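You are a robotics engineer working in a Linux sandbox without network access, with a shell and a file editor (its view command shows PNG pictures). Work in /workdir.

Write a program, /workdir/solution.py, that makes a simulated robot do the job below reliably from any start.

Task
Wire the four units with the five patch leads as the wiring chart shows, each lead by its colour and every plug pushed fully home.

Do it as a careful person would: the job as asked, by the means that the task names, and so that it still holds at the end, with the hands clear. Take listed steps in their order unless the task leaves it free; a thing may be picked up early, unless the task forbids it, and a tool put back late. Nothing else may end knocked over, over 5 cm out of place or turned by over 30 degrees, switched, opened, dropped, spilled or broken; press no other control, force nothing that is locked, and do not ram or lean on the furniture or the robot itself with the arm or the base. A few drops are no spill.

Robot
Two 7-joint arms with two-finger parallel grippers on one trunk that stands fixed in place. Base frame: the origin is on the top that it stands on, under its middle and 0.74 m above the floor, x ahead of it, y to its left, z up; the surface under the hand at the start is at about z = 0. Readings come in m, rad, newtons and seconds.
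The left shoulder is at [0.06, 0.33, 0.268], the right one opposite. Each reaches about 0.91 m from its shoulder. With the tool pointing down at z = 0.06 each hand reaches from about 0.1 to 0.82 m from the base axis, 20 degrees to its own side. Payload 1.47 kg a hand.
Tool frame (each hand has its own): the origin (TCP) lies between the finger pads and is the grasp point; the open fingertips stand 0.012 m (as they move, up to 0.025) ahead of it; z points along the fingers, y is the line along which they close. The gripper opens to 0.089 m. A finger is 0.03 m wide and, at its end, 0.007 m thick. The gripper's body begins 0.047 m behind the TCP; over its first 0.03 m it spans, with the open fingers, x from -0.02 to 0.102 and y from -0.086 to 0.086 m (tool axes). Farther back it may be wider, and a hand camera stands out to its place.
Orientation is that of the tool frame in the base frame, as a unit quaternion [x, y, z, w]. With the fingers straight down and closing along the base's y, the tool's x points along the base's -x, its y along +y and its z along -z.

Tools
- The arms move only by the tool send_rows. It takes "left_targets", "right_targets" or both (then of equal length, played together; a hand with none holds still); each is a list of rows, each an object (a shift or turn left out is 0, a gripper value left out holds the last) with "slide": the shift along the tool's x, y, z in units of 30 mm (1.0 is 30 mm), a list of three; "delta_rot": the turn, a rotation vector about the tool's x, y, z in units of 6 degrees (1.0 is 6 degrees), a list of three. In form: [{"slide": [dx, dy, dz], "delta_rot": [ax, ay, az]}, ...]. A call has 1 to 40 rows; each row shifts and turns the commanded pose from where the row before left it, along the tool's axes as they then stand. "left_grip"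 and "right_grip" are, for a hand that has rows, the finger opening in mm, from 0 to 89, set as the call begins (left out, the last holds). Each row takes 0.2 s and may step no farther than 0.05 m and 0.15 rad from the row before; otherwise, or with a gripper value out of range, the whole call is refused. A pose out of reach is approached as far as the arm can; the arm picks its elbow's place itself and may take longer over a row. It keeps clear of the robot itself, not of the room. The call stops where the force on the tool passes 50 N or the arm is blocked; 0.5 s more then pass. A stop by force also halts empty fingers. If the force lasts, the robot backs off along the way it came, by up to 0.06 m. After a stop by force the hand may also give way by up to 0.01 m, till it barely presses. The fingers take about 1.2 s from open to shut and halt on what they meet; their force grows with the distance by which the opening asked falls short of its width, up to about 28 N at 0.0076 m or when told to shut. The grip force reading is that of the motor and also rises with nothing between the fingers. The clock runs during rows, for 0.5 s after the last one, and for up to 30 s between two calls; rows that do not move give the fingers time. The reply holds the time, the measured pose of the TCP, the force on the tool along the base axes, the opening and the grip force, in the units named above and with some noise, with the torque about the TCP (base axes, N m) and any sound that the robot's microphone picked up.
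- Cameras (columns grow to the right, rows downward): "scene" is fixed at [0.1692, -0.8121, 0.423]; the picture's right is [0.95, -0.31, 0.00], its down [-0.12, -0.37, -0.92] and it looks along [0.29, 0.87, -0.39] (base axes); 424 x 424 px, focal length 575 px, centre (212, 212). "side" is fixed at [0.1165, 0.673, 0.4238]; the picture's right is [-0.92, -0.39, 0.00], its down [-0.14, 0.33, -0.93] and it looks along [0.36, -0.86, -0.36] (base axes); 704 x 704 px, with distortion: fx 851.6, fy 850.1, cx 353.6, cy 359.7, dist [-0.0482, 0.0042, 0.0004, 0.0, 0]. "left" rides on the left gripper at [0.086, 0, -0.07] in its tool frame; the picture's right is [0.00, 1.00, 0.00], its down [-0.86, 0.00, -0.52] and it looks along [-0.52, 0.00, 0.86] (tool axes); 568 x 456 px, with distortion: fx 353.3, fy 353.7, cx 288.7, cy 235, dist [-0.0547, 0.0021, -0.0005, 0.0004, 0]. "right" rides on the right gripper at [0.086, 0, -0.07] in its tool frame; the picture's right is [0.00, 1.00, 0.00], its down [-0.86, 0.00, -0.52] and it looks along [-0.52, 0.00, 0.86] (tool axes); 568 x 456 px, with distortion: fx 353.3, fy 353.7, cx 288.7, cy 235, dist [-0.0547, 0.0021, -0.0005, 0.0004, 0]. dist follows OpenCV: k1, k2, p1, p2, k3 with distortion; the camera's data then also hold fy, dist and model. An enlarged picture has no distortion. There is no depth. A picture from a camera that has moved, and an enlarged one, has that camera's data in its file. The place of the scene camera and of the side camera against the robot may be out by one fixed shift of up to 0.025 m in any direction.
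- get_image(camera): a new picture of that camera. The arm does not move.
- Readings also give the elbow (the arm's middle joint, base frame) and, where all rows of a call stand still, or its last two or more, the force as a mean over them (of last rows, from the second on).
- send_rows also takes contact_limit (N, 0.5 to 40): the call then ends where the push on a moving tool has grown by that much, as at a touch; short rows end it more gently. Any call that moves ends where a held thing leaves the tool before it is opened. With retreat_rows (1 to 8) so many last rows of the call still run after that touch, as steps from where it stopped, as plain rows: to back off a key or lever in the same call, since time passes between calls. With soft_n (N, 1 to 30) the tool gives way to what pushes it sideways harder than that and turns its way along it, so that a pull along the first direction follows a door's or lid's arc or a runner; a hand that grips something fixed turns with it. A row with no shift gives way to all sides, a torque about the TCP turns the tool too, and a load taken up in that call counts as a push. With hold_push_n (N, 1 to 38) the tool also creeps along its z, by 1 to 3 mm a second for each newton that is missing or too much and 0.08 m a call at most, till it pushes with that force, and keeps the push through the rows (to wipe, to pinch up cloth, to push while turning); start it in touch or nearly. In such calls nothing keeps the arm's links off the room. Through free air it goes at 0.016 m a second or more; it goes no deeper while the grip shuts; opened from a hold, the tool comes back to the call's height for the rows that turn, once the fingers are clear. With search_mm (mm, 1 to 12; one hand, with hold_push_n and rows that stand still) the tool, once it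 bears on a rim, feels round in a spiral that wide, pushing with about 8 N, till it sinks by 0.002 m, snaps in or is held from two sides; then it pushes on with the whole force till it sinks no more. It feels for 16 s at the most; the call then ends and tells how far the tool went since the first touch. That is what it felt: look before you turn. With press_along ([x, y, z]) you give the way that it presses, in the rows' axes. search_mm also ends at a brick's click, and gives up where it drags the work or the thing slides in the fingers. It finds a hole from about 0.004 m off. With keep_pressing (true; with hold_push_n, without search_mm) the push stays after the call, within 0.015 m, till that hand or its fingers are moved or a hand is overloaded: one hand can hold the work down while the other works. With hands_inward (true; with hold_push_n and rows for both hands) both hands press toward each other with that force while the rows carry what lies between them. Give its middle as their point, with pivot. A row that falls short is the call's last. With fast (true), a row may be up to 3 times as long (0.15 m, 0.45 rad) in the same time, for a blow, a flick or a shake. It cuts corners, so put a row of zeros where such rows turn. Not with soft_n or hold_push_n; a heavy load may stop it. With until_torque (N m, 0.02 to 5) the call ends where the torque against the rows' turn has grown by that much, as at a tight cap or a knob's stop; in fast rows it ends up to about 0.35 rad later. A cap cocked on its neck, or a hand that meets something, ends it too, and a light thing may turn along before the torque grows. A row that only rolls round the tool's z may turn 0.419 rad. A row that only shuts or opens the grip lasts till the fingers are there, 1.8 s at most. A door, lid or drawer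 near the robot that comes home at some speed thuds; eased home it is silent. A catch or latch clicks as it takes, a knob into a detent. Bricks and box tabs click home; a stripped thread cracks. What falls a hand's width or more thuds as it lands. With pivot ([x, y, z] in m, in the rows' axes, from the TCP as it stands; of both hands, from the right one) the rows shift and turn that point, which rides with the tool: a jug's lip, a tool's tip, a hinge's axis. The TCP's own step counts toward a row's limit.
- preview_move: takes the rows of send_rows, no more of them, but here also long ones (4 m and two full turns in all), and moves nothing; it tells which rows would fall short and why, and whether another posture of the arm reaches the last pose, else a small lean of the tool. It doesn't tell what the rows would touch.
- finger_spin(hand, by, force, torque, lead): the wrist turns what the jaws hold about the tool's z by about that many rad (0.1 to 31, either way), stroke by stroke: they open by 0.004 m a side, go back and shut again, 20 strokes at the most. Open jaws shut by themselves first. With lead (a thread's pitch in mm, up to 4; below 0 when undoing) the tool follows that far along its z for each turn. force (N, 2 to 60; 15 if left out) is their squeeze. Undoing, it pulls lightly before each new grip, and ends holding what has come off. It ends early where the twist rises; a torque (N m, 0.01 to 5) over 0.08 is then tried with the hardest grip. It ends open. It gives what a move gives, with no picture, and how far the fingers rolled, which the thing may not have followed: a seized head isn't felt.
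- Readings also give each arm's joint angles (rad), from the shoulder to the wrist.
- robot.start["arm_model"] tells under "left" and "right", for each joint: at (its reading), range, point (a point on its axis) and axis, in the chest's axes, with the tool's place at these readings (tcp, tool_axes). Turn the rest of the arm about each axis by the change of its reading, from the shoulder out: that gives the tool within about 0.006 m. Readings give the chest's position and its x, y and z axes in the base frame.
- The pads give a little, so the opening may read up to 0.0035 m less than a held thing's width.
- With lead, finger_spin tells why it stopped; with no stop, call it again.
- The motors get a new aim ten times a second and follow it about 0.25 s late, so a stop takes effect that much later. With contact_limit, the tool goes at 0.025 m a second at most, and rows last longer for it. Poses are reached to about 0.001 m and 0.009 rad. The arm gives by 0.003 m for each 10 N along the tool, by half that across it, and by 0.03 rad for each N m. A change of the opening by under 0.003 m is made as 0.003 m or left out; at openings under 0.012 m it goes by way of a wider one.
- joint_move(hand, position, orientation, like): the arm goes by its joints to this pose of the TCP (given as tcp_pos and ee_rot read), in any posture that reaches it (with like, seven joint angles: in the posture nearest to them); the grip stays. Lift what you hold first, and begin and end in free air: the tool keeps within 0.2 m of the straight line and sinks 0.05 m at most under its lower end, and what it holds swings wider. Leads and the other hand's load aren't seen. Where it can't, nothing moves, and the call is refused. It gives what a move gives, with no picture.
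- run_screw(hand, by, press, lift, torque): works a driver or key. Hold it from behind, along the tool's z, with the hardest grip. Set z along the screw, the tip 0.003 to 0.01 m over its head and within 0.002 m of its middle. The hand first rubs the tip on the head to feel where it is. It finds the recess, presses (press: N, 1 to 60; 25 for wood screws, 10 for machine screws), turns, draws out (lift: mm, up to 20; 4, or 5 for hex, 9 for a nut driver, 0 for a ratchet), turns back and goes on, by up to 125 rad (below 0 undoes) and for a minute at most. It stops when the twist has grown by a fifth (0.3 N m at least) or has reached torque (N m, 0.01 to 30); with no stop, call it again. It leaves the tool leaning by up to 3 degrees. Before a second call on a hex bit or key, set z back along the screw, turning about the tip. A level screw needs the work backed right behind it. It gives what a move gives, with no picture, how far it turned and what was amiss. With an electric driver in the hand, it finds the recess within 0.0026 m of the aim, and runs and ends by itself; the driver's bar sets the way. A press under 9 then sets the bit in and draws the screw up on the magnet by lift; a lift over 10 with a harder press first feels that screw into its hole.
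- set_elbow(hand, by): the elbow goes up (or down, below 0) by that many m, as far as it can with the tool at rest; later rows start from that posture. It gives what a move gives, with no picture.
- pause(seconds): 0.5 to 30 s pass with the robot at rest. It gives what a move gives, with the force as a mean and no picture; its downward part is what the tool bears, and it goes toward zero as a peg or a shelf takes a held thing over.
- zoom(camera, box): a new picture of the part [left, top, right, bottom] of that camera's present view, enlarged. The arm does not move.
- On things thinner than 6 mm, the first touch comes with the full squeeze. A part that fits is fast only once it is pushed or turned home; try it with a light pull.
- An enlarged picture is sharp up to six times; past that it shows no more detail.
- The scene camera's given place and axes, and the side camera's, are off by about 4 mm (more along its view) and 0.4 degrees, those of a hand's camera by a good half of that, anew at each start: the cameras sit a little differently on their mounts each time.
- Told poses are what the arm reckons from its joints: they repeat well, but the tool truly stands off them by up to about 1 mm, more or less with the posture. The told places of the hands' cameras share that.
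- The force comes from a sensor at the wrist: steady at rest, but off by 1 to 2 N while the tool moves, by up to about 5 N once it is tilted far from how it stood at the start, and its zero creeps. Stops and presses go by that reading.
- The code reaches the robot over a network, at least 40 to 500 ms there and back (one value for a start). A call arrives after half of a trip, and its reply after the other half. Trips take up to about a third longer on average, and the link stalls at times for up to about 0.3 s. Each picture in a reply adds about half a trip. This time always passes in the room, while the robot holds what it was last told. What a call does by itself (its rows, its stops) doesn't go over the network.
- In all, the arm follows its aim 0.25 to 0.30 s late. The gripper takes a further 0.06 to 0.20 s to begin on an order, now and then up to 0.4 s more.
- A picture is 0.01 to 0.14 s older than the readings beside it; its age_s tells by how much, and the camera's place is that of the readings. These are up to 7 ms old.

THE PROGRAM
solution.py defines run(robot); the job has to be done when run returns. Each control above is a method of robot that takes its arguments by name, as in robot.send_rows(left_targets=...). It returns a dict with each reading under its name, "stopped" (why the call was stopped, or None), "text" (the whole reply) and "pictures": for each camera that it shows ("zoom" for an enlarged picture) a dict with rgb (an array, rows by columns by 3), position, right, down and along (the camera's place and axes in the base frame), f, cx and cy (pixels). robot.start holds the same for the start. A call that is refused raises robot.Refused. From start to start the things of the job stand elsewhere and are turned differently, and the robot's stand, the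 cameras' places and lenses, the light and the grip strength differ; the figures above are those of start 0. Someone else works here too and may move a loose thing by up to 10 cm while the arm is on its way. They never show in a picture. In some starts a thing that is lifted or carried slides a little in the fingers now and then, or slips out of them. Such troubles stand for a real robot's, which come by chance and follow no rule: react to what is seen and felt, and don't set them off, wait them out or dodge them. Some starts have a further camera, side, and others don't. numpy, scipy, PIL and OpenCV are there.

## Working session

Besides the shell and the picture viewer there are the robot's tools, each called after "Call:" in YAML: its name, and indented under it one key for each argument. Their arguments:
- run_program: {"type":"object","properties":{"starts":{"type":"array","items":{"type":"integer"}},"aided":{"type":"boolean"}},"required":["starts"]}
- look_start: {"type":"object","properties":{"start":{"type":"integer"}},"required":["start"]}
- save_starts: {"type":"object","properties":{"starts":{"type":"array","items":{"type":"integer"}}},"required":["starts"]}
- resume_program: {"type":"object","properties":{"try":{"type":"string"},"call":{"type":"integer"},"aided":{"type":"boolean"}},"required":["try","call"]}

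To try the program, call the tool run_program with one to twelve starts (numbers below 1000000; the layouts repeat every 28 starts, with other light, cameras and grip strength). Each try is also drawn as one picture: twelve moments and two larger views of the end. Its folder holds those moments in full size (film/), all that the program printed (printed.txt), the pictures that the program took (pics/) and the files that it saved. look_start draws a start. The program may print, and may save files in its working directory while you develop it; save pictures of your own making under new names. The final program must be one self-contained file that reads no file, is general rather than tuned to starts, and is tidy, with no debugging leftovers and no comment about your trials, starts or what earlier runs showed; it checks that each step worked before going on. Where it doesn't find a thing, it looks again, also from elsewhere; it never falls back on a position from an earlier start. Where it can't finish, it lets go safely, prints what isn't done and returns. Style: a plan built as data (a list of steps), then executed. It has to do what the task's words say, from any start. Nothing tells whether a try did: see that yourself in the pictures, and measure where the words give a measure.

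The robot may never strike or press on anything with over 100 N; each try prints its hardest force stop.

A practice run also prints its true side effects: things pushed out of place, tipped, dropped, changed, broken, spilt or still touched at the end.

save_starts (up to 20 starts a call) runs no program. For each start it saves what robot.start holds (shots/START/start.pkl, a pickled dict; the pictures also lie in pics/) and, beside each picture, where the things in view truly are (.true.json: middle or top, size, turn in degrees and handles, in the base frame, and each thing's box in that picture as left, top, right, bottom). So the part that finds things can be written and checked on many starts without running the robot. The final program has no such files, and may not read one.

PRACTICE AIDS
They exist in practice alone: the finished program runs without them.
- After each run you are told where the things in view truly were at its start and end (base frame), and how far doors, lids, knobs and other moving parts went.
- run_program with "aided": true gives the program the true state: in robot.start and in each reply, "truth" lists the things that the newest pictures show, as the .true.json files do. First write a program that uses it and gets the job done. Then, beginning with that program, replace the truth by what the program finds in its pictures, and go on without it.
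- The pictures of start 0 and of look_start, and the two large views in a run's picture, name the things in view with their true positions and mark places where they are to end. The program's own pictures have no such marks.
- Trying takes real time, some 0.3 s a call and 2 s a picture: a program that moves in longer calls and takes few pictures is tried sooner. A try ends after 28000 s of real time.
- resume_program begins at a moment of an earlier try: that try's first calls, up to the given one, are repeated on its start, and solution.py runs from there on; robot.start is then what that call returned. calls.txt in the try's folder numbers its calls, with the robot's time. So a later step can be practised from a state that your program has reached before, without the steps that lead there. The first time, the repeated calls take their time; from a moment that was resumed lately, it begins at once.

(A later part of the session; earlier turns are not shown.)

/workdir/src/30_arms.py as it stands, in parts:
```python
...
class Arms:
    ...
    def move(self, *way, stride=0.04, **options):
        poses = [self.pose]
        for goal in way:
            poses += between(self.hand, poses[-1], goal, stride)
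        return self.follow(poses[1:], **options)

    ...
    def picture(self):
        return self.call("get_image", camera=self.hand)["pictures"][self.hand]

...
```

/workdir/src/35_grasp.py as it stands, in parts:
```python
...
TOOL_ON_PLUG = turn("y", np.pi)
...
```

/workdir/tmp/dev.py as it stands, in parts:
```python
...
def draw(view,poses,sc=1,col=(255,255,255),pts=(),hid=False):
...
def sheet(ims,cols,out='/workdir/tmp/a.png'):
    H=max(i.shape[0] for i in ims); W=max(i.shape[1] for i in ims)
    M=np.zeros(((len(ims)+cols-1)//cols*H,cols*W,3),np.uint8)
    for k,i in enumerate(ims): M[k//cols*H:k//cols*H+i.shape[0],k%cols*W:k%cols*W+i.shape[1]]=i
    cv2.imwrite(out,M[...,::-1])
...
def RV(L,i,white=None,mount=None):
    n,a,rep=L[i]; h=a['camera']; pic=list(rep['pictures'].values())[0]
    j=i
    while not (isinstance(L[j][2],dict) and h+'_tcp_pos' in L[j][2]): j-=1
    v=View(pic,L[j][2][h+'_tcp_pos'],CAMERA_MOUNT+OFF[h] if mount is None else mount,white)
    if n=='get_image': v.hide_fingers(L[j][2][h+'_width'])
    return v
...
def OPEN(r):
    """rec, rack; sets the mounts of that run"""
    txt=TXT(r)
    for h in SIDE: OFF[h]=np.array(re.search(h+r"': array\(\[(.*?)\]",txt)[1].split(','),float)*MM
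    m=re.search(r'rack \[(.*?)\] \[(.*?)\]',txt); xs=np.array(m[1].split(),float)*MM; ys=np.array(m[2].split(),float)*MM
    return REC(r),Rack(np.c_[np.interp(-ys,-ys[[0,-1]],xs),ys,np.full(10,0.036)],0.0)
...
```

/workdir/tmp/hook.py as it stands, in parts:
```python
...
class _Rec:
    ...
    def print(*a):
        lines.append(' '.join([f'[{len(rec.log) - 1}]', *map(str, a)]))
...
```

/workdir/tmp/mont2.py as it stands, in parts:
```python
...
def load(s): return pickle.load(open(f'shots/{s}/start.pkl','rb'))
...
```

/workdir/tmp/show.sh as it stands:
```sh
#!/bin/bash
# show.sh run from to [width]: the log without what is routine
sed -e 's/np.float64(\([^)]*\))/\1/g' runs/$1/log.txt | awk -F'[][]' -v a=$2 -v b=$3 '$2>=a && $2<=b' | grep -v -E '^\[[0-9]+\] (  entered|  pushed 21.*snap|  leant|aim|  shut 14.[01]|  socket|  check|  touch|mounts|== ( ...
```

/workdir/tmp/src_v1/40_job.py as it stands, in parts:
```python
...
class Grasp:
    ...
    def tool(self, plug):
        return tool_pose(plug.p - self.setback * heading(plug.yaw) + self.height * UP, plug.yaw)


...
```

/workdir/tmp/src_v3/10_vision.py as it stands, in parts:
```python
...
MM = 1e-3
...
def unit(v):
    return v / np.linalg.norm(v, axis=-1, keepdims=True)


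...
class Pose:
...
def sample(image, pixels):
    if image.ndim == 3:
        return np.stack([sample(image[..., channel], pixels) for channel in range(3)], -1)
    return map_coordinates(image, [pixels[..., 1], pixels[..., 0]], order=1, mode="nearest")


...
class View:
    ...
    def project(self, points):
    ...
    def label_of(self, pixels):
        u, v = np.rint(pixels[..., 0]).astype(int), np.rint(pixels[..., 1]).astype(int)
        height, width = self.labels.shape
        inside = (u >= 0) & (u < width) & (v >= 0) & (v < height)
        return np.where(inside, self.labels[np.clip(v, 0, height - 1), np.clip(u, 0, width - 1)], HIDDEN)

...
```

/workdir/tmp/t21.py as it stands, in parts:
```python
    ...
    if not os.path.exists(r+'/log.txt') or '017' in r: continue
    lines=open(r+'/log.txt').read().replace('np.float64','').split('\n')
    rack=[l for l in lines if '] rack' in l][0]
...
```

View /workdir/tmp/a.png

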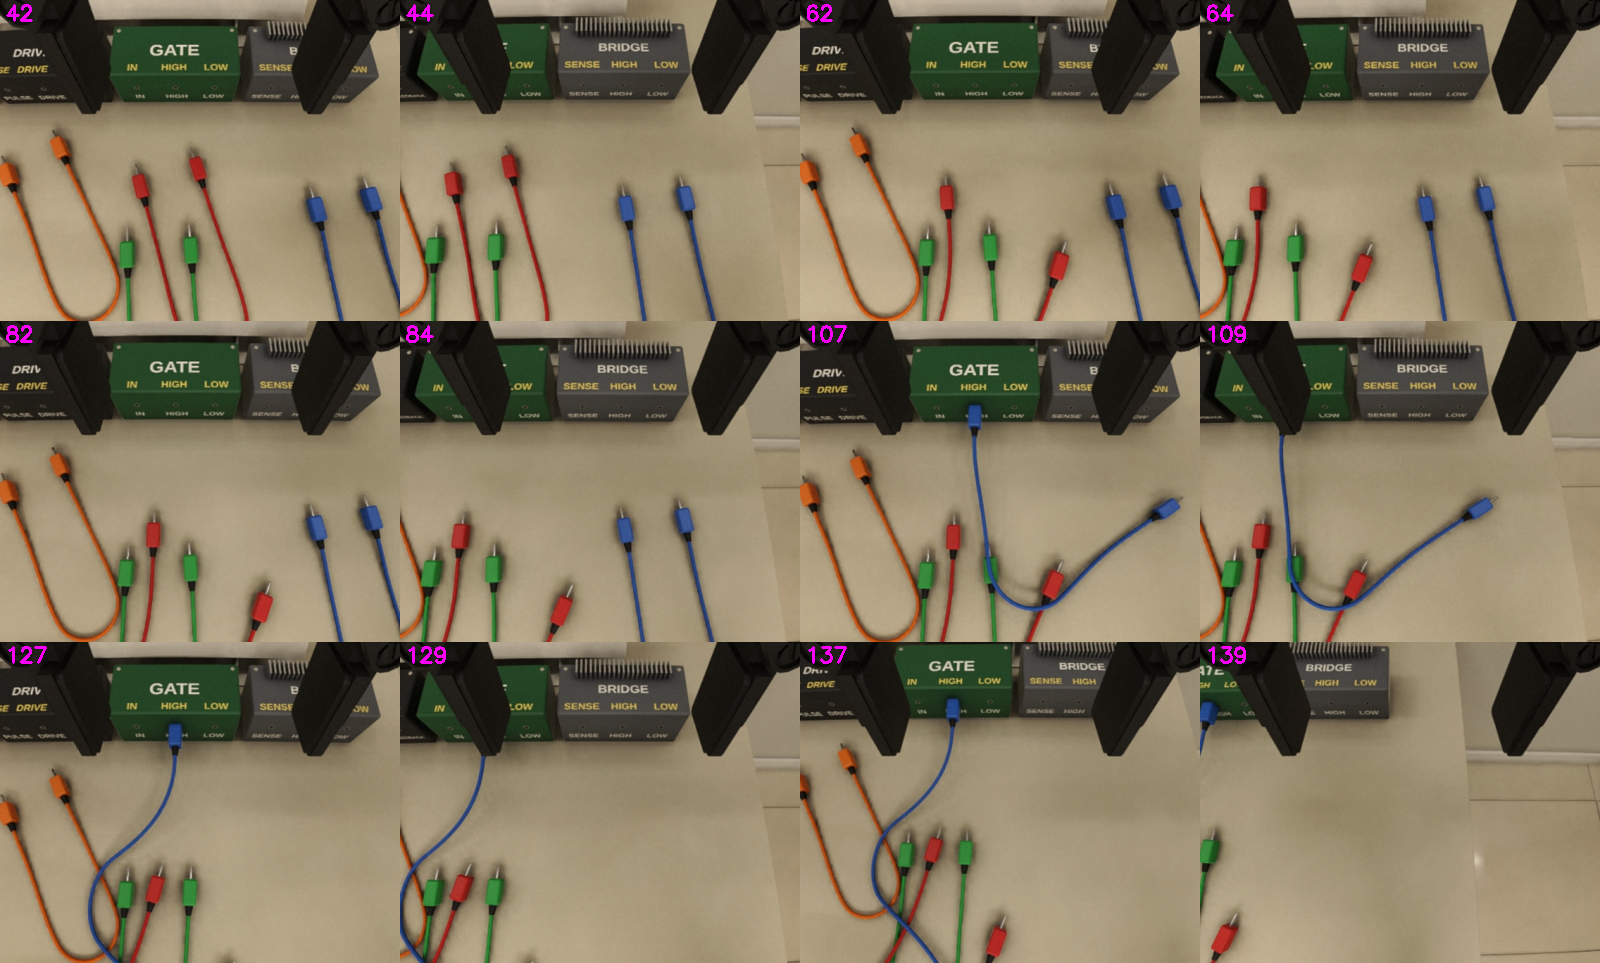

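```bash
cd /workdir && cat > tmp/t30.py <<'E'
import re,glob,sys,numpy as np
for d in sorted(glob.glob(f'/workdir/runs/{sys.argv[1]}*')):
    L=open(d+'/log.txt').read().split('\n'); out=[]
    for i,l in enumerate(L):
        m=re.search(r'take (\w+) \[\s*([-\d.]+)\s+([-\d.]+)',l)
        if m: col=m[1]; fr=np.array([float(m[2]),float(m[3])])
        m=re.search(r'lay down at \[\s*([-\d.]+)\s+([-\d.]+)',l)
        if m:
            to=np.array([float(m[1]),float(m[2])])
            for k in L[i+1:]:
                if 'loose' in k:
                    mm=re.search(' '+col[0]+r'((\([^)]*\))+)',k)
                    if mm:
                        ps=np.array([list(map(float,p.split())) for p in re.findall(r'\(([^)]*)\)',mm[1])])
                        p=ps[np.linalg.norm(ps[:,:2]-to,axis=1).argmin()]
                        out.append(f'{col[0]}{l.split()[0]} move({(to-fr)[0]:.0f},{(to-fr)[1]:.0f}) off({p[0]-to[0]:.0f},{p[1]-to[1]:.0f},{p[3]:.0f}°)')
                    break
    print(d[-7:],'; '.join(out))
E
python3 tmp/t30.py 019; for s in 10 15 16 19 26 5; do echo "## $s"; grep -E -B4 'not seen in the fingers|shifted too far|oddly' runs/019_start$s/log.txt | cut -c1-150 | grep -v loose; done
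```

```text
start10 y[56] move(-64,63) off(7,6,25°); r[127] move(-96,-47) off(23,-20,-45°); y[351] move(25,-72) off(9,6,-52°); y[377] move(-69,55) off(24,-23,17°); y[534] move(21,-52) off(-17,10,-119°)
start13 r[57] move(-11,24) off(-1,2,-0°); y[174] move(-100,-202) off(0,0,-0°); g[327] move(-38,27) off(1,0,-3°)
start15 y[211] move(-174,-230) off(0,0,-0°); g[333] move(-73,42) off(2,2,1°); g[373] move(50,87) off(1,-11,-58°)
start16 r[109] move(-91,-18) off(6,5,9°); g[129] move(23,167) off(1,-1,15°); r[175] move(-57,-49) off(10,11,20°); g[202] move(-10,53) off(-1,-5,-44°); y[308] move(-155,-245) off(0,0,-0°)
start19 y[56] move(-97,31) off(5,-3,-6°); r[157] move(-58,-16) off(39,-4,-26°); g[179] move(82,120) off(4,-8,-38°); b[221] move(-16,-26) off(4,2,1°); y[292] move(-7,-226) off(0,0,-0°)
start21 b[57] move(-31,-45) off(1,0,-3°); b[77] move(-137,-71) off(5,6,10°); y[539] move(-156,-244) off(0,0,-0°)
start24 y[56] move(-115,49) off(0,-1,3°); r[125] move(-59,56) off(5,3,22°); r[243] move(-87,-152) off(0,0,-0°); y[308] move(-52,-279) off(0,0,-0°)
start26 y[56] move(-124,46) off(1,0,2°); r[126] move(-61,-46) off(1,1,-1°); r[146] move(-38,70) off(1,2,3°); r[271] move(-63,-138) off(0,0,-0°); r[291] move(81,-86) off(2,0,-25°); y[354] move(-81,-281) off(35,242,46°); y[374] move(-35,-242) off(0,0,-0°); y[402] move(-47,-13) off(0,0,2°)
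_start4 y[57] move(-102,37) off(12,-12,-38°); r[129] move(-62,-36) off(1,1,-0°); b[201] move(-55,-35) off(9,7,15°); y[269] move(-11,-217) off(74,243,23°); y[283] move(-74,-243) off(0,0,-0°)
_start5 y[56] move(-68,46) off(9,-7,-12°); y[227] move(-69,-230) off(0,0,-0°); y[273] move(-2,-106) off(-2,1,39°); b[329] move(-79,10) off(79,-9,-29°)
_start7 y[56] move(-43,47) off(1,-2,0°); r[126] move(-23,-61) off(7,-4,-17°); r[249] move(-54,-149) off(0,0,-0°); y[319] move(-122,-268) off(60,224,39°)
_start9 r[57] move(-132,-42) off(27,-22,-21°); r[77] move(-27,2) off(7,-3,-23°); r[122] move(-81,35) off(0,0,-0°); y[487] move(-175,-243) off(0,0,-0°)
## 10
[344]   grasp [6.0, 22.0, 1.5] entry [34, 0]  0.50 plain 1.90
[346]   shut 14.0 [-1.2 -1.3 -0.1]
[348] aim [ 1.5 -0.  18.8] pitch 9.5 ring [-2.2  1.   0. ] 0.32
[351] lay down at [351.  -5.   7.] 0.432
[354] plug_in: the yellow plug has shifted too far in the fingers
--
[526] take yellow [330.2  46.7   9. ] 178 pitch 15 again [3.2 0.  0. ] 0.98
[526]   grasp [4.0, 17.5, 5.0] entry [34, 0]  1.44 plain 1.90
[528]   shut 14.0 [ 1.2 -1.  -0.3]
[534] lay down at [351.  -5.   7.] 0.464
[537] plug_in: the yellow plug is not seen in the fingers
## 15
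[366] take green [ 250.4 -120.4    6.3] -85 pitch -5 again [ 1.4 -0.8 -0. ] 0.89
[366]   grasp [10.0, 22.0, 1.5] entry [0, 0]  0.03 plain 0.03
[368]   shut 14.0 [ 0.2 -0.1  0. ]
[373] lay down at [300. -33.   7.] 0.319
[376] plug_in: the green plug is not seen in the fingers
## 16
[122] take green [ 317.4 -101.1    6. ] 1 pitch 5 again [ 0.3  0.6 -0. ] 1.00
[122]   grasp [14.0, 17.5, 5.0] entry [0, 0]  0.36 plain 1.65
[124]   shut 13.9 [-0.6 -0.3 -0.2]
[129] lay down at [340.  66.   7.] 0.014
[132] plug_in: the green plug is not seen in the fingers
## 19
[172]   grasp [6.0, 22.0, 1.5] entry [0, 0]  0.00 plain 0.00
[174]   shut 13.9 [0.2 0.1 0. ]
[176] aim [-5.6  0.  21.5] pitch -11.6 ring [-1.6 -1.1  0. ] 0.09
[179] lay down at [331. -44.   7.] 0.122
[182] plug_in: the green plug has shifted too far in the fingers
## 26
[284]   grasp [6.0, 22.0, 1.5] entry [0, 0]  0.02 plain 0.02
[286]   shut 14.0 [ 0.  -0.2  0. ]
[288] aim [-5.4 -0.  20.9] pitch -20.0 ring [1.2 4.2 0. ] -0.02
[291] lay down at [ 340. -283.    7.] 0.012
[294] plug_in: the red plug has shifted too far in the fingers
## 5
[266]   grasp [4.0, 22.0, 1.5] entry [0, 0]  0.07 plain 0.72
[268]   shut 14.0 [-0.1 -0.3  0. ]
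[270] aim [-0.9 -0.  21.2] pitch 0.7 ring [-0.4  0.2  0. ] 0.34
[273] lay down at [339.  15.   7.] 0.350
[276] plug_in: the yellow plug has shifted too far in the fingers
```

```bash
cd /workdir && cat > tmp/pp.py <<'E'
# pp.py cols size run:idx ...
import sys,cv2,numpy as np,pickle
cols=int(sys.argv[1]); size=int(sys.argv[2]); ims=[]; cur=None
for t in sys.argv[3:]:
    r,k=t.split(':')
    if r!=cur: L=pickle.load(open(f'/workdir/runs/{r.replace("_","_start")}/rec.pkl','rb')); cur=r
    fs=[i for i,e in enumerate(L) if e[0] in('get_image','zoom')]
    for k in k.split(','):
        i=min(fs,key=lambda j:abs(j-int(k)))
        im=cv2.imdecode(list(L[i][2]['pictures'].values())[0]['rgb'],1)[...,::-1]; im=cv2.resize(im,None,fx=size/max(im.shape[:2]),fy=size/max(im.shape[:2]),interpolation=cv2.INTER_AREA)
        im=im[::-1,::-1]
        im=np.ascontiguousarray(im[:int(size*456/568)]); im=np.clip(im*(150/np.percentile(im,70)),0,255).astype(np.uint8); cv2.putText(im,f'{r}:{i}',(5,20),0,0.6,(255,0,255),2); ims.append(im)
H=max(i.shape[0] for i in ims); W=max(i.shape[1] for i in ims)
M=np.zeros(((len(ims)+cols-1)//cols*H,cols*W,3),np.uint8)
for k,i in enumerate(ims): M[k//cols*H:k//cols*H+i.shape[0],k%cols*W:k%cols*W+i.shape[1]]=i
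cv2.imwrite('/workdir/tmp/a.png',M)
E
python3 tmp/pp.py 4 360 019_10:344,348 019_15:366,370 019_16:122,126 019_19:172,176 019_26:284,288 019_5:266,270
```

```text
(no output)
```

View /workdir/tmp/a.png

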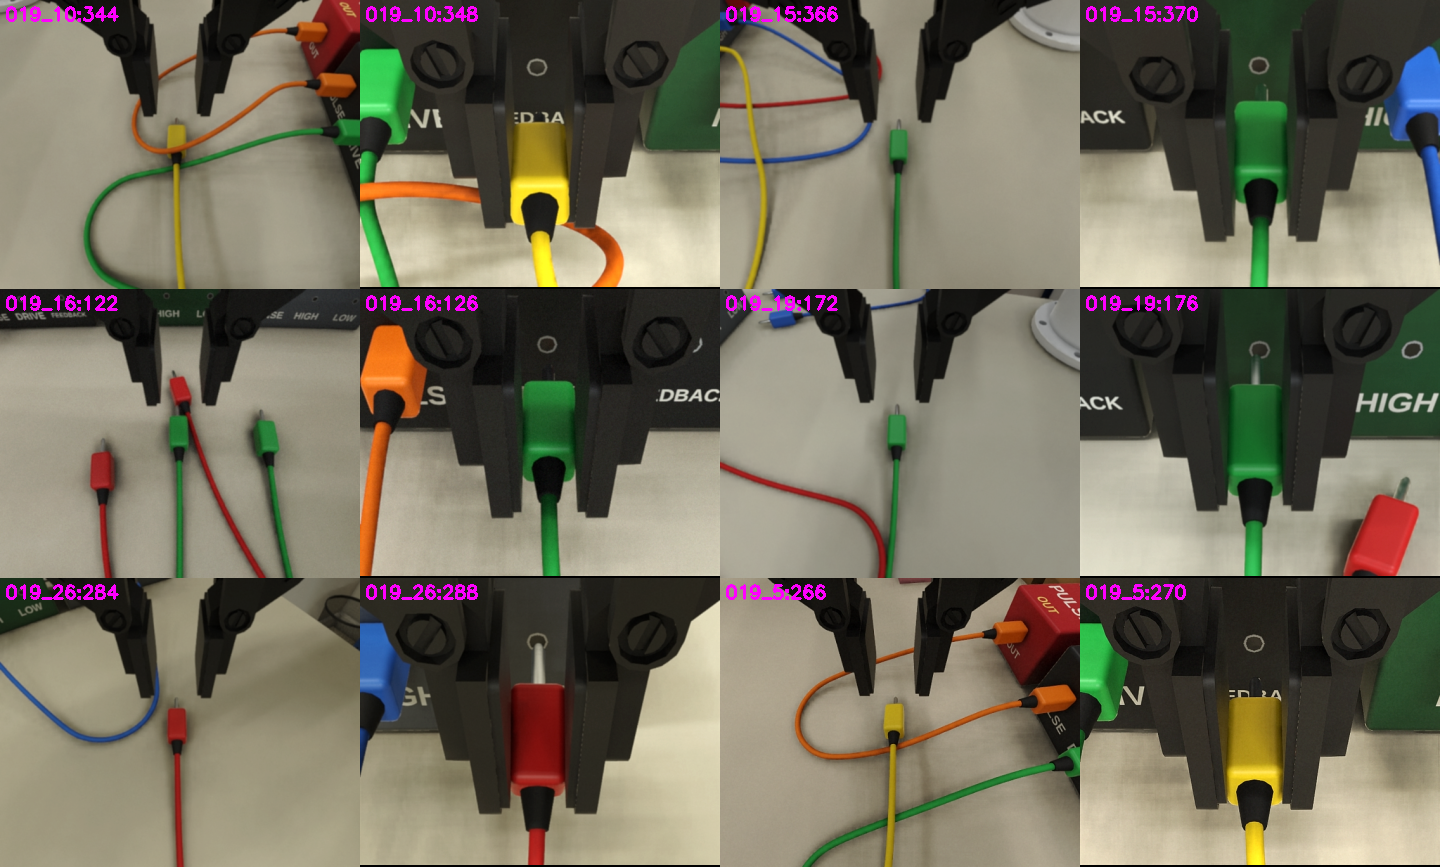

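```bash
cd /workdir && cat tmp/dev.py tmp/ed.py tmp/mkresume.py; ls tmp/*.py | tr '\n' ' '; cat tmp/t24.py
```

```text
import sys,glob,pickle,os,time
src=''.join(open(f).read() for f in sorted(glob.glob('/workdir/src/[1-8]*.py')))
exec(compile(src,'/workdir/tmp/all.py','exec')); open('/workdir/tmp/all.py','w').write(src)
np.set_printoptions(precision=2,suppress=True,linewidth=170)
def LOG(r): return pickle.load(open((sorted(glob.glob(f'/workdir/runs/{r}*'))[0])+'/log.pkl','rb'))
def toolpose(e,h=None):
    h=h or e['cam']; st=e['state']; return Pose(np.array(st[h+'_tcp_pos']),Rotation.from_quat(st[h+'_ee_rot']).as_matrix())
OFF={'left':np.array([-0.24,-0.84,-2.04])*MM,'right':np.array([-0.16,-0.48,-1.89])*MM}
def V(e,white=None): return View(e['pic'],toolpose(e).p,CAMERA_MOUNT+OFF[e['cam']],white)
def draw(view,poses,sc=1,col=(255,255,255),pts=(),hid=False):
    im=np.clip(view.rgb*170,0,255).astype(np.uint8)
    if hid: im[view.labels==HIDDEN]=im[view.labels==HIDDEN]//2+np.array([60,0,60],np.uint8)
    im=cv2.resize(im,None,fx=sc,fy=sc,interpolation=cv2.INTER_CUBIC)
    for pose in poses:
        for sh in (BODY,BOOT):
            hull=cv2.convexHull(view.project(pose.apply(sh)).astype(np.float32))[:,0]
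            cv2.polylines(im,[(((hull+0.5)*sc-0.5)*16).round().astype(np.int32)],True,col,1,cv2.LINE_AA,4)
        cv2.circle(im,tuple(int(k) for k in ((view.project(pose.apply(PIN_TIP))+0.5)*sc-0.5).round()),2,(255,0,255),-1)
    for p in pts: cv2.circle(im,tuple(int(k) for k in ((view.project(p)+0.5)*sc-0.5).round()),2,(0,255,255),-1)
    return im
def sheet(ims,cols,out='/workdir/tmp/a.png'):
    H=max(i.shape[0] for i in ims); W=max(i.shape[1] for i in ims)
    M=np.zeros(((len(ims)+cols-1)//cols*H,cols*W,3),np.uint8)
    for k,i in enumerate(ims): M[k//cols*H:k//cols*H+i.shape[0],k%cols*W:k%cols*W+i.shape[1]]=i
    cv2.imwrite(out,M[...,::-1])
def REC(r):
    L=pickle.load(open((sorted(glob.glob(f'/workdir/runs/{r}*'))[0])+'/rec.pkl','rb'))
    for n,a,rep in L:
        if isinstance(rep,dict) and rep.get('pictures'):
            for k,v in rep['pictures'].items(): v['rgb']=cv2.imdecode(v['rgb'],1)
    return L
def brief(L,a,b):
    for i in range(a,min(b+1,len(L))):
        n,ar,rep=L[i]
        opts={k:(len(v) if 'targets' in k else v) for k,v in ar.items()}
        if isinstance(rep,str): print(i,n,opts,'REFUSED',rep); continue
        h=[x for x in SIDE if x+'_targets' in ar or ar.get('hand')==x]
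        if h:
            h=h[0]; P=Pose(np.array(rep[h+'_tcp_pos']),Rotation.from_quat(rep[h+'_ee_rot']).as_matrix())
            print(i,round(rep['time_s'],1),opts,(P.p*1000).round(1),'yaw',round(P.yaw/DEG,1),'tilt',round(P.tilt/DEG,1),'F',rep[h+'_ft_force'],'w',round(rep[h+'_width']*1000,1),rep.get('heard') or '',(rep['stopped'] or '')[:70])
        else: print(i,n,ar)
def pics(L,idx,cols=3,size=None):
    ims=[]
    for i in idx:
        im=list(L[i][2]['pictures'].values())[0]['rgb'].copy()
        if size: im=cv2.resize(im,None,fx=size/im.shape[1],fy=size/im.shape[1],interpolation=cv2.INTER_AREA)
        im=np.ascontiguousarray(im[::-1,::-1])
        cv2.putText(im,str(i),(5,20),0,0.7,(255,0,255),2); ims.append(im)
    sheet(ims,cols)
def RV(L,i,white=None,mount=None):
    n,a,rep=L[i]; h=a['camera']; pic=list(rep['pictures'].values())[0]
    j=i
    while not (isinstance(L[j][2],dict) and h+'_tcp_pos' in L[j][2]): j-=1
    v=View(pic,L[j][2][h+'_tcp_pos'],CAMERA_MOUNT+OFF[h] if mount is None else mount,white)
    if n=='get_image': v.hide_fingers(L[j][2][h+'_width'])
    return v
def PIC(r,i):
    fs=sorted(glob.glob(f'/workdir/runs/{r}/pics/*.png'))
    return fs
import re
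def TXT(r):
    d=sorted(glob.glob(f'/workdir/runs/{r}*'))[0]
    return open(d+('/log.txt' if os.path.exists(d+'/log.txt') else '/printed.txt')).read()
def OPEN(r):
    """rec, rack; sets the mounts of that run"""
    txt=TXT(r)
    for h in SIDE: OFF[h]=np.array(re.search(h+r"': array\(\[(.*?)\]",txt)[1].split(','),float)*MM
    m=re.search(r'rack \[(.*?)\] \[(.*?)\]',txt); xs=np.array(m[1].split(),float)*MM; ys=np.array(m[2].split(),float)*MM
    return REC(r),Rack(np.c_[np.interp(-ys,-ys[[0,-1]],xs),ys,np.full(10,0.036)],0.0)
def VS(L,rack,idx):
    idx=[min((k for k,e in enumerate(L) if e[0]=='get_image'),key=lambda k:abs(k-i)) for i in idx]
    vs=[RV(L,i) for i in idx]
    for v in vs: v.hide(rack.solid())
    return vs
def fmt(ps): return ','.join(f'({p.p[0]*1000:.0f} {p.p[1]*1000:.0f} {p.p[2]*1000:.1f} {p.yaw/DEG:.0f})' for p in ps)
def sub(f,a,b,n=1):
    s=open(f).read(); assert s.count(a)>=1,(f,a); assert n!=1 or s.count(a)==1,(f,a,s.count(a)); open(f,'w').write(s.replace(a,b))
V='src/10_vision.py'; F='src/20_find.py'; A='src/30_arms.py'; G='src/35_grasp.py'; J='src/40_job.py'; M='src/90_main.py'
"""mkresume.py RUN CALL 'plan expr' -> tmp/extra.py"""
exec(open('/workdir/tmp/dev.py').read())
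r,call,plan=sys.argv[1],int(sys.argv[2]),sys.argv[3]
L,rack=OPEN(r); seated=set()
for m in re.finditer(r'^\[(\d+)\]   socket (\d) .*',TXT(r),re.M):
    if int(m[1])<=call: seated.add(int(m[2]))
hand=[h for i in range(call+1) for h in SIDE if h+'_targets' in L[i][1]][-1]
open('/workdir/tmp/extra.py','w').write(f'''
_init = Job.__init__
def _new(self, robot):
    _init(self, robot)
    self.rack = Rack(np.array({rack.sockets.tolist()}), 0.0)
    self.wiring = ("orange", "orange", "green", "yellow", "green", "blue", "red", "yellow", "blue", "red")
    self.arms.mounts = {{h: CAMERA_MOUNT + np.array(o) for h, o in { {h:o.tolist() for h,o in OFF.items()} }.items()}}
    self.arms.hand = "{hand}"
    self.seated = {{s: (self.nearest_hand(self.rack.sockets[s]), -0.0155) for s in {sorted(seated)}}}
Job.__init__ = _new
def make_plan(): return {plan}
''')
print(seated,hand)
tmp/all.py tmp/calls.py tmp/cam.py tmp/col.py tmp/dev.py tmp/ed.py tmp/extra.py tmp/fing.py tmp/fing2.py tmp/hook.py tmp/kin.py tmp/kin2.py tmp/m.py tmp/mkresume.py tmp/mont.py tmp/mont2.py tmp/p.py tmp/pp.py tmp/show.py tmp/t1.py tmp/t10.py tmp/t11.py tmp/t12.py tmp/t13.py tmp/t14.py tmp/t15.py tmp/t16.py tmp/t17.py tmp/t18.py tmp/t2.py tmp/t20.py tmp/t21.py tmp/t22.py tmp/t23.py tmp/t24.py tmp/t3.py tmp/t30.py tmp/t4.py tmp/t5.py tmp/t6.py tmp/t7.py tmp/t8.py tmp/t9.py tmp/x_pull.py import sys,glob,pickle,time,io,contextlib
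src=''.join(open(f).read() for f in sorted(glob.glob('/workdir/src/*.py'))); exec(src)
np.set_printoptions(precision=3,suppress=True,linewidth=200,legacy='1.25')
class Replay:
    class Refused(Exception): pass
    def __init__(s,L): s.L=L; s.i=0; s.start=L[0][2]
    def __getattr__(s,name):
        def f(**a):
            s.i+=1; n,_,rep=s.L[s.i]; assert n==name,(s.i,n,name)
            rep=dict(rep)
            if rep.get('pictures'): rep['pictures']={k:dict(v,rgb=cv2.imdecode(v['rgb'],1)) for k,v in rep['pictures'].items()}
            return rep
        return f
def start_job(r):
    job=Job(Replay(pickle.load(open(r+'/rec.pkl','rb'))))
    with contextlib.redirect_stdout(io.StringIO()):
        for st in make_plan()[:4]: getattr(job,st.action)(st)
        job.survey(COLOURS,SURVEYS)
    return job
if __name__=='__main__':
  for r in sorted(g for p in sys.argv[1:] for g in glob.glob(f'/workdir/runs/{p}*')):
    job=start_job(r); print(r[-11:],end=' '); t=time.time(); job.order=job.lead_order()
    for k,c in enumerate(job.order):
        for o in job.order[k+1:]:
            for p in job.covered(o,c):
                job.arms.hand=job.best_hand(p); job.loose[o].remove(p); print('    ',o,'from',c,(p.p[:2]*1000).round(),end='')
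                job.loose[o].append(level_pose(job.spot_aside(o,p,job.views),0))
        job.loose[c]=[]; job.seated.update({s:0 for s in job.sockets(c)})
        job.views=[v.without(v.labels==COLOURS.index(c)) for v in job.views]
```

```bash
cd /workdir && cp -r src tmp/src_v4 && cat > tmp/t31.py <<'E'
exec(open('/workdir/tmp/dev.py').read())
ims=[]
for r,i,j,sb,tip in (('019_start15',370,366,10,1.5),('019_start16',126,122,14,5)):
    L,rack=OPEN(r); w=RV(L,j).white; v=RV(L,i,w)
    held=Pose(np.array([-sb,0,25.2+tip-7])*MM,TOOL_ON_PLUG); ex=v.tool@held
    ray=unit(ex.p-v.p); onward=unit(np.cross(ex.R[:,1],-ray)); steps=np.arange(-32,28,0.5)*MM
    for a in (0,-5.2,5.2):
        print(a,''.join('ROYGB#.?'[k] for k in v.label_of(v.project(ex.p+a*MM*ex.R[:,1]+steps[:,None]*onward))))
    step=0.05*MM; steps=np.arange(-32*MM,28*MM,step)
    for asides in ((-0.6,0.6),(-5.2,),(5.2,),(-3.6,3.6)):
        col=np.mean([sample(v.rgb,v.project(ex.p+a*MM*ex.R[:,1]+steps[:,None]*onward)) for a in asides],axis=0)
        slope=np.linalg.norm(gaussian_filter1d(col,4,axis=0,order=1),axis=1)*MM/step
        k=find_peaks(slope,height=0.1,prominence=0.1)[0]; print(asides,[(round(steps[x]*1000,1),round(float(slope[x]),2)) for x in k])
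    ims.append(draw(v,[ex])[::-1,::-1]); print(w)
sheet(ims,2)
E
python3 tmp/t31.py 2>&1 | sed 's/np.float64//g'
```

```text
0 GGGGGGGGGGGGGGGGGGGGGGGGGGGGGGGG####################GGGGGGGGGGGGGGGGGGGGGGGGGGGGGGGGGGGGGGG#############.#####.#########
-5.2 .......................................GGGGGGGGGGGGGGGGGGGGGGGGGGGGGGGGGGGGGGGGGGGGGGGGGGGG#############################
5.2 ........................................GGGGGGGGGGGGGGGGGGGGGGGGGGGGGGGGGGGGGGGGGGGGGGGGGGG#############################
(-0.6, 0.6) [((-16.4), 0.24), ((-6.1), 0.84), ((-4.7), 0.46), ((-3.8), 0.47), ((13.1), 0.75), ((17.2), 0.13), ((19.5), 0.78), ((20.2), 0.82), ((22.8), 0.97), ((23.5), 1.0)]
(-5.2,) [((-12.6), 1.08), ((-4.8), 0.21), ((-3.8), 0.27), ((8.2), 0.14), ((12.9), 0.74)]
(5.2,) [((-27.4), 0.11), ((-17.6), 0.12), ((-12.6), 1.14), ((-4.9), 0.27), ((-3.0), 0.3), ((13.0), 0.83)]
(-3.6, 3.6) [((-14.5), 0.49), ((-7.4), 0.81), ((-4.8), 0.4), ((-3.8), 0.43), ((13.1), 0.83)]
[162. 157. 138.]
0 GGGGGGGGGGGGGGGGGGGGGGGGGGGGG#####################GGGGGGGGGGGGGGGGGGGGGGGGGGGGGGGGGGGGGG#############.######.###########
-5.2 .....................................GGGGGGGGGGGGGGGGGGGGGGGGGGGGGGGGGGGGGGGGGGGGGGGGGG#################################
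5.2 .....................................GGGGGGGGGGGGGGGGGGGGGGGGGGGGGGGGGGGGGGGGGGGGGGGGGG#################################
(-0.6, 0.6) [((-17.3), 0.18), ((-7.2), 0.83), ((-4.9), 0.41), ((11.6), 0.99), ((14.8), 0.12), ((18.2), 0.87), ((18.9), 0.81), ((21.5), 0.91), ((22.2), 1.02)]
(-5.2,) [((-13.8), 1.2), ((-6.2), 0.21), ((-5.0), 0.28), ((5.6), 0.14), ((11.4), 0.99)]
(5.2,) [((-24.6), 0.1), ((-13.8), 1.08), ((-4.4), 0.18), ((11.4), 0.93), ((19.9), 0.11)]
(-3.6, 3.6) [((-15.6), 0.39), ((-8.5), 0.69), ((-6.0), 0.33), ((-5.0), 0.36), ((11.6), 0.98)]
[146. 141. 124.]
```

View /workdir/tmp/a.png

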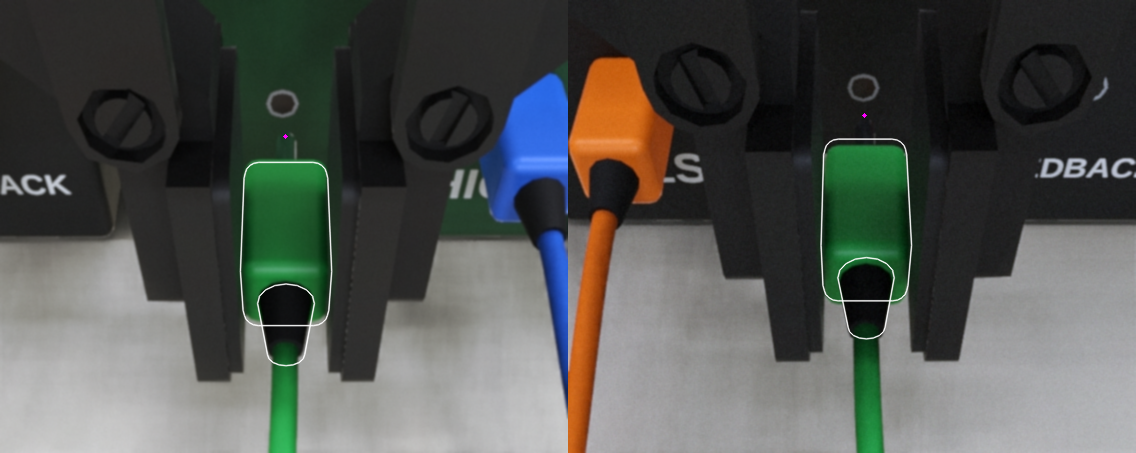

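```bash
cd /workdir && for a in "5 195 345" "13 280 345" "15 280 375" "16 85 215" ; do set -- $a; echo "## $1"; tmp/show.sh 019_start$1 $2 $3 130 | grep -v -E '  shut|  aside' | awk '/loose/{l=$0;next} {if(l&&!/== /)print l; if(!/== /)l=""; print}' ; done | cut -c1-130
```

```text
## 5
[196] loose r(395 -77 6 45) y(344 215 7 -25)(298 174 7 -21) b(419 -304 7 -27)(392 -365 6 -26)
[198] take red [395.  -77.4   6.5] 45 pitch 1 again [ 0.7  0.1 -0. ] 1.00
[212] == clear_place yellow 1 366.8
[216] == plug_in yellow 1 370.5
[220] loose y(344 216 6 -25)(299 175 7 -20) b(392 -364 6 -27)(420 -304 7 -26)
[222] take yellow [299.  175.    6.7] -20 pitch -0 again [ 0.2 -0.1  0. ] 1.00
[222]   grasp [4.0, 22.0, 1.5] entry [34, 0]  0.68 plain 1.90
[227] lay down at [230. -55.   7.] 0.018
[230] == plug_in yellow 2 412.1
[238] loose y(242 -57 10 -32)(370 153 6 19) b(392 -364 6 -27)(420 -304 7 -26)
[240] take yellow [241.6 -56.7   9.7] -32 pitch -16 again [ 0.1 -0.3  0. ] 1.00
[255] == clear_place yellow 1 461.9
[259] == plug_in yellow 1 466.1
[264] loose y(341 121 10 81) b(392 -364 7 -26)(420 -305 7 -26)
[266] take yellow [341.5 121.3   9.9] 81 pitch -8 again [ 0.4 -0.2 -0. ] 1.00
[266]   grasp [4.0, 22.0, 1.5] entry [0, 0]  0.07 plain 0.72
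[273] lay down at [339.  15.   7.] 0.350
[276] plug_in: the yellow plug has shifted too far in the fingers
[277] == plug_in yellow 2 517.7
[281] loose y(337 16 7 39) b(392 -364 7 -26)(420 -305 7 -26)
[283] take yellow [337.4  15.8   7.1] 39 pitch -4 again [0.4 0.2 0. ] 1.00
[298] == clear_place blue 1 555.2
[298] == plug_in blue 1 555.2
[303] loose b(392 -365 6 -25)(420 -305 6 -25)
[305] take blue [ 419.9 -305.1    6.4] -25 pitch 1 again [ 0.1 -0.1 -0. ] 1.00
[305]   grasp [6.0, 22.0, 1.5] entry [0, 0]  inf plain inf
[305] == draw_back blue 1 565.6
[307] draw blue [ 233. -271.    2.] [ 255. -271.    2.] [-110.  121.    0.] None
[307] draw_back: the bend of the blue cord is out of reach
[308] == plug_in blue 2 569.6
[312] loose b(392 -365 6 -25)(420 -305 6 -25)
[314] take blue [ 419.6 -305.     6.4] -25 pitch 2 again [ 0.4 -0.1 -0. ] 1.00
[314]   grasp [6.0, 22.0, 1.5] entry [0, 0]  inf plain inf
[314] == draw_back blue 1 576.0
[316] draw blue [ 232. -271.    2.] [ 254. -271.    2.] [-110.  121.    0.] None
[316] draw_back: the bend of the blue cord is out of reach
[317] == plug_in blue 3 580.0
[321] loose b(392 -365 6 -25)(420 -305 7 -25)
[323] take blue [ 419.8 -305.     6.6] -25 pitch 1 again [-0. -0. -0.] 1.00
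[323]   grasp [6.0, 22.0, 1.5] entry [0, 0]  inf plain inf
[323] == unplug  1 586.2
[329] lay down at [ 341. -295.    7.] 0.156
[332] == check  1 610.2
## 13
[284] == clear_place green 1 502.0
[284] == plug_in green 1 502.0
[288] loose g(272 -137 7 19)(289 -120 7 -4)
[290] take green [ 289.5 -120.5    7.2] -4 pitch 3 again [ 0.1  0.7 -0. ] 0.87
[290]   grasp [6.0, 22.0, 1.5] entry [34, 0]  2.60 plain 5.10
[290] == draw_back green 1 508.5
[294] draw green [  97. -139.    2.] [ 119. -139.    2.] [ -0. 110.   0.] left
[301]   drawn [  0.3 102.6   0.4] [ 0.1 -0.2  0.4]
[302] == plug_in green 2 540.6
[310] loose g(259 -130 6 -16)(267 -111 6 -33)
[312] take green [ 266.5 -110.8    6.4] -33 pitch -0 again [ 0.1  0.8 -0. ] 1.00
[312]   grasp [22.0, 17.5, 1.5] entry [0, 0]  1.17 plain 3.20
[313] plug_in: the fingers meet something at the green plug
[314] == plug_in green 3 563.4
[318] loose g(259 -130 6 -16)(267 -111 6 -33)
[320] take green [ 266.9 -111.1    5.8] -33 pitch -1 again [-0.2  0.8 -0. ] 1.00
[320]   grasp [22.0, 17.5, 1.5] entry [0, 0] sweep 1.47 plain 3.98
[327] lay down at [229. -84.   7.] 0.018
[330] == plug_in green 4 592.2
[334] loose g(248 -130 6 1)(230 -84 6 -3)
[336] take green [230. -84.   6.] -3 pitch 1 again [ 0.3  0.6 -0. ] 1.00
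## 15
[281] loose g(283 -109 6 -25)(264 -121 6 -0)
[283] take green [ 282.7 -109.     5.9] -25 pitch 2 again [ 0.3  0.2 -0. ] 0.92
[283]   grasp [-20.0, 17.5, 5.0] entry [34, 0]  2.10 plain 3.34
[283] == draw_back green 1 572.8
[285] draw green [ 95. -75.   2.] [117. -75.   2.] [ -0. 110.   0.] right
[290]   drawn [-0.3 34.6 -0.1] [-0.3 -0.4  0.2]
[291] == plug_in green 2 587.7
[297] loose g(275 -103 6 -31)(264 -120 5 -11)
[299] take green [ 275.1 -103.5    6. ] -31 pitch 1 again [ 0.3  0.  -0. ] 1.00
[299]   grasp [-20.0, 17.5, 5.0] entry [34, 0]  2.66 plain 3.20
[299] == draw_back green 1 601.3
[302] draw green [ 95. -50.   2.] [117. -50.   2.] [ -0. 110.   0.] right
[307]   drawn [-0.2 11.1 -0.3] [ 0.  -0.6  0.4]
[308] == plug_in green 3 619.9
[312] loose g(273 -104 7 -32)(263 -120 7 -12)
[314] take green [ 273.2 -104.1    7.2] -32 pitch 1 again [-1.3 -0.6 -0. ] 0.89
[314]   grasp [-20.0, 17.5, 5.0] entry [34, 0]  2.61 plain 3.20
[314] == draw_back green 1 628.0
[316] draw green [ 95. -49.   2.] [117. -49.   2.] [ -0. 110.   0.] right
[321]   drawn [-0.2 10.3 -0.2] [-0.2 -0.6  0.2]
[322] == plug_in green 4 642.4
[326] loose g(263 -121 6 -12)(273 -104 6 -33)
[328] take green [ 273.2 -104.5    6.3] -33 pitch 5 again [-0.8  0.5  0. ] 0.91
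[328]   grasp [-20.0, 17.5, 5.0] entry [34, 0]  2.62 plain 3.20
[333] lay down at [200. -63.   7.] 0.158
[336] == plug_in green 5 675.9
[341] loose g(230 -113 5 4)(202 -61 5 1)
[343] take green [202.  -60.9   5.3] 1 pitch 2 again [ 0.7 -0.4 -0. ] 0.94
[358] == clear_place green 1 729.2
[358] == plug_in green 1 729.2
[363] loose g(250 -120 6 -85)
[366] take green [ 250.4 -120.4    6.3] -85 pitch -5 again [ 1.4 -0.8 -0. ] 0.89
[366]   grasp [10.0, 22.0, 1.5] entry [0, 0]  0.03 plain 0.03
[373] lay down at [300. -33.   7.] 0.319
## 16
[92] == clear_place green 1 182.8
[96] == set_aside ('red', 'green') 1 188.3
[102] loose r(388 -100 5 15)(371 -36 4 15) y(385 198 7 -13)(404 261 7 -13) g(319 -102 5 -6)(313 -167 7 -8) b(357 -294 7 19)(378 -3
[104] take red [370.7 -36.3   4.4] 15 pitch 1 again [ 0.9  0.5 -0. ] 1.00
[109] lay down at [280. -54.   7.] 0.000
[112] == clear_place green 2 225.5
[116] == plug_in green 1 231.0
[120] loose r(286 -48 4 10)(358 -102 5 17) y(405 261 7 -15)(386 199 7 -16) g(314 -167 5 -3)(317 -101 6 1) b(357 -293 6 19)(379 -35
[122] take green [ 317.4 -101.1    6. ] 1 pitch 5 again [ 0.3  0.6 -0. ] 1.00
[122]   grasp [14.0, 17.5, 5.0] entry [0, 0]  0.36 plain 1.65
[129] lay down at [340.  66.   7.] 0.014
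[132] plug_in: the green plug is not seen in the fingers
[133] == plug_in green 2 287.7
[137] loose r(353 -104 7 16)(296 -37 5 21) y(405 262 7 -15)(385 200 7 -17) g(326 -150 6 -53)(341 65 4 15) b(357 -293 6 19)(379 -35
[139] take green [340.9  64.8   4.2] 15 pitch 1 again [ 1.1  0.4 -0. ] 1.00
[157] == clear_place green 1 337.8
[162] == set_aside ('red', 'green') 1 347.4
[168] loose r(353 -105 5 14)(297 -35 5 23) y(385 198 7 -10)(403 259 7 -15) g(328 -146 5 -60) b(357 -294 7 19)(379 -355 7 19)
[170] take red [297.4 -34.7   4.9] 23 pitch -0 again [ 1.   0.7 -0. ] 1.00
[175] lay down at [240. -84.   7.] 0.000
[178] == clear_place green 2 384.6
[182] == plug_in green 1 390.3
[186] loose r(250 -72 6 21)(300 -107 6 26) y(384 198 7 -12)(405 261 7 -13) g(211 -90 8 -100) b(358 -293 6 15)(379 -355 7 19)
[189] take green [210.8 -89.7   8.2] -100 pitch -1 again [ 2.5 -2.4 -0. ] 0.75
[189]   grasp [6.0, 22.0, 1.5] entry [34, 0]  0.70 plain 4.11
[190] plug_in: the fingers meet something at the green plug
[191] == plug_in green 2 420.8
[195] loose r(249 -71 6 18)(299 -107 6 24) y(384 198 7 -12)(405 261 7 -13) g(210 -87 10 -101) b(378 -356 6 16)(356 -293 7 18)
[197] take green [209.5 -87.4   9.8] -101 pitch -3 again [ 2.7 -1.  -0. ] 0.98
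[197]   grasp [-10.0, 22.0, 1.5] entry [0, 0]  0.93 plain 3.25
[202] lay down at [200. -34.   7.] 0.099
[205] == plug_in green 3 460.4
[209] loose r(251 -69 7 24)(300 -107 5 27) y(384 198 7 -12)(405 261 7 -13) g(199 -39 7 -44) b(356 -293 6 16)(378 -356 6 16)
[211] take green [199.1 -38.6   7.2] -44 pitch -2 again [1.1 0.  0. ] 0.96
[214] plug_in: the fingers shut to 14.5 mm at the green plug
[215] == plug_in green 4 486.5
```

```bash
cd /workdir && python3 tmp/pp.py 4 400 019_13:286,290,292,312 019_15:283,285,328,343 019_5:303,307 019_16:189,197
```

```text
(no output)
```

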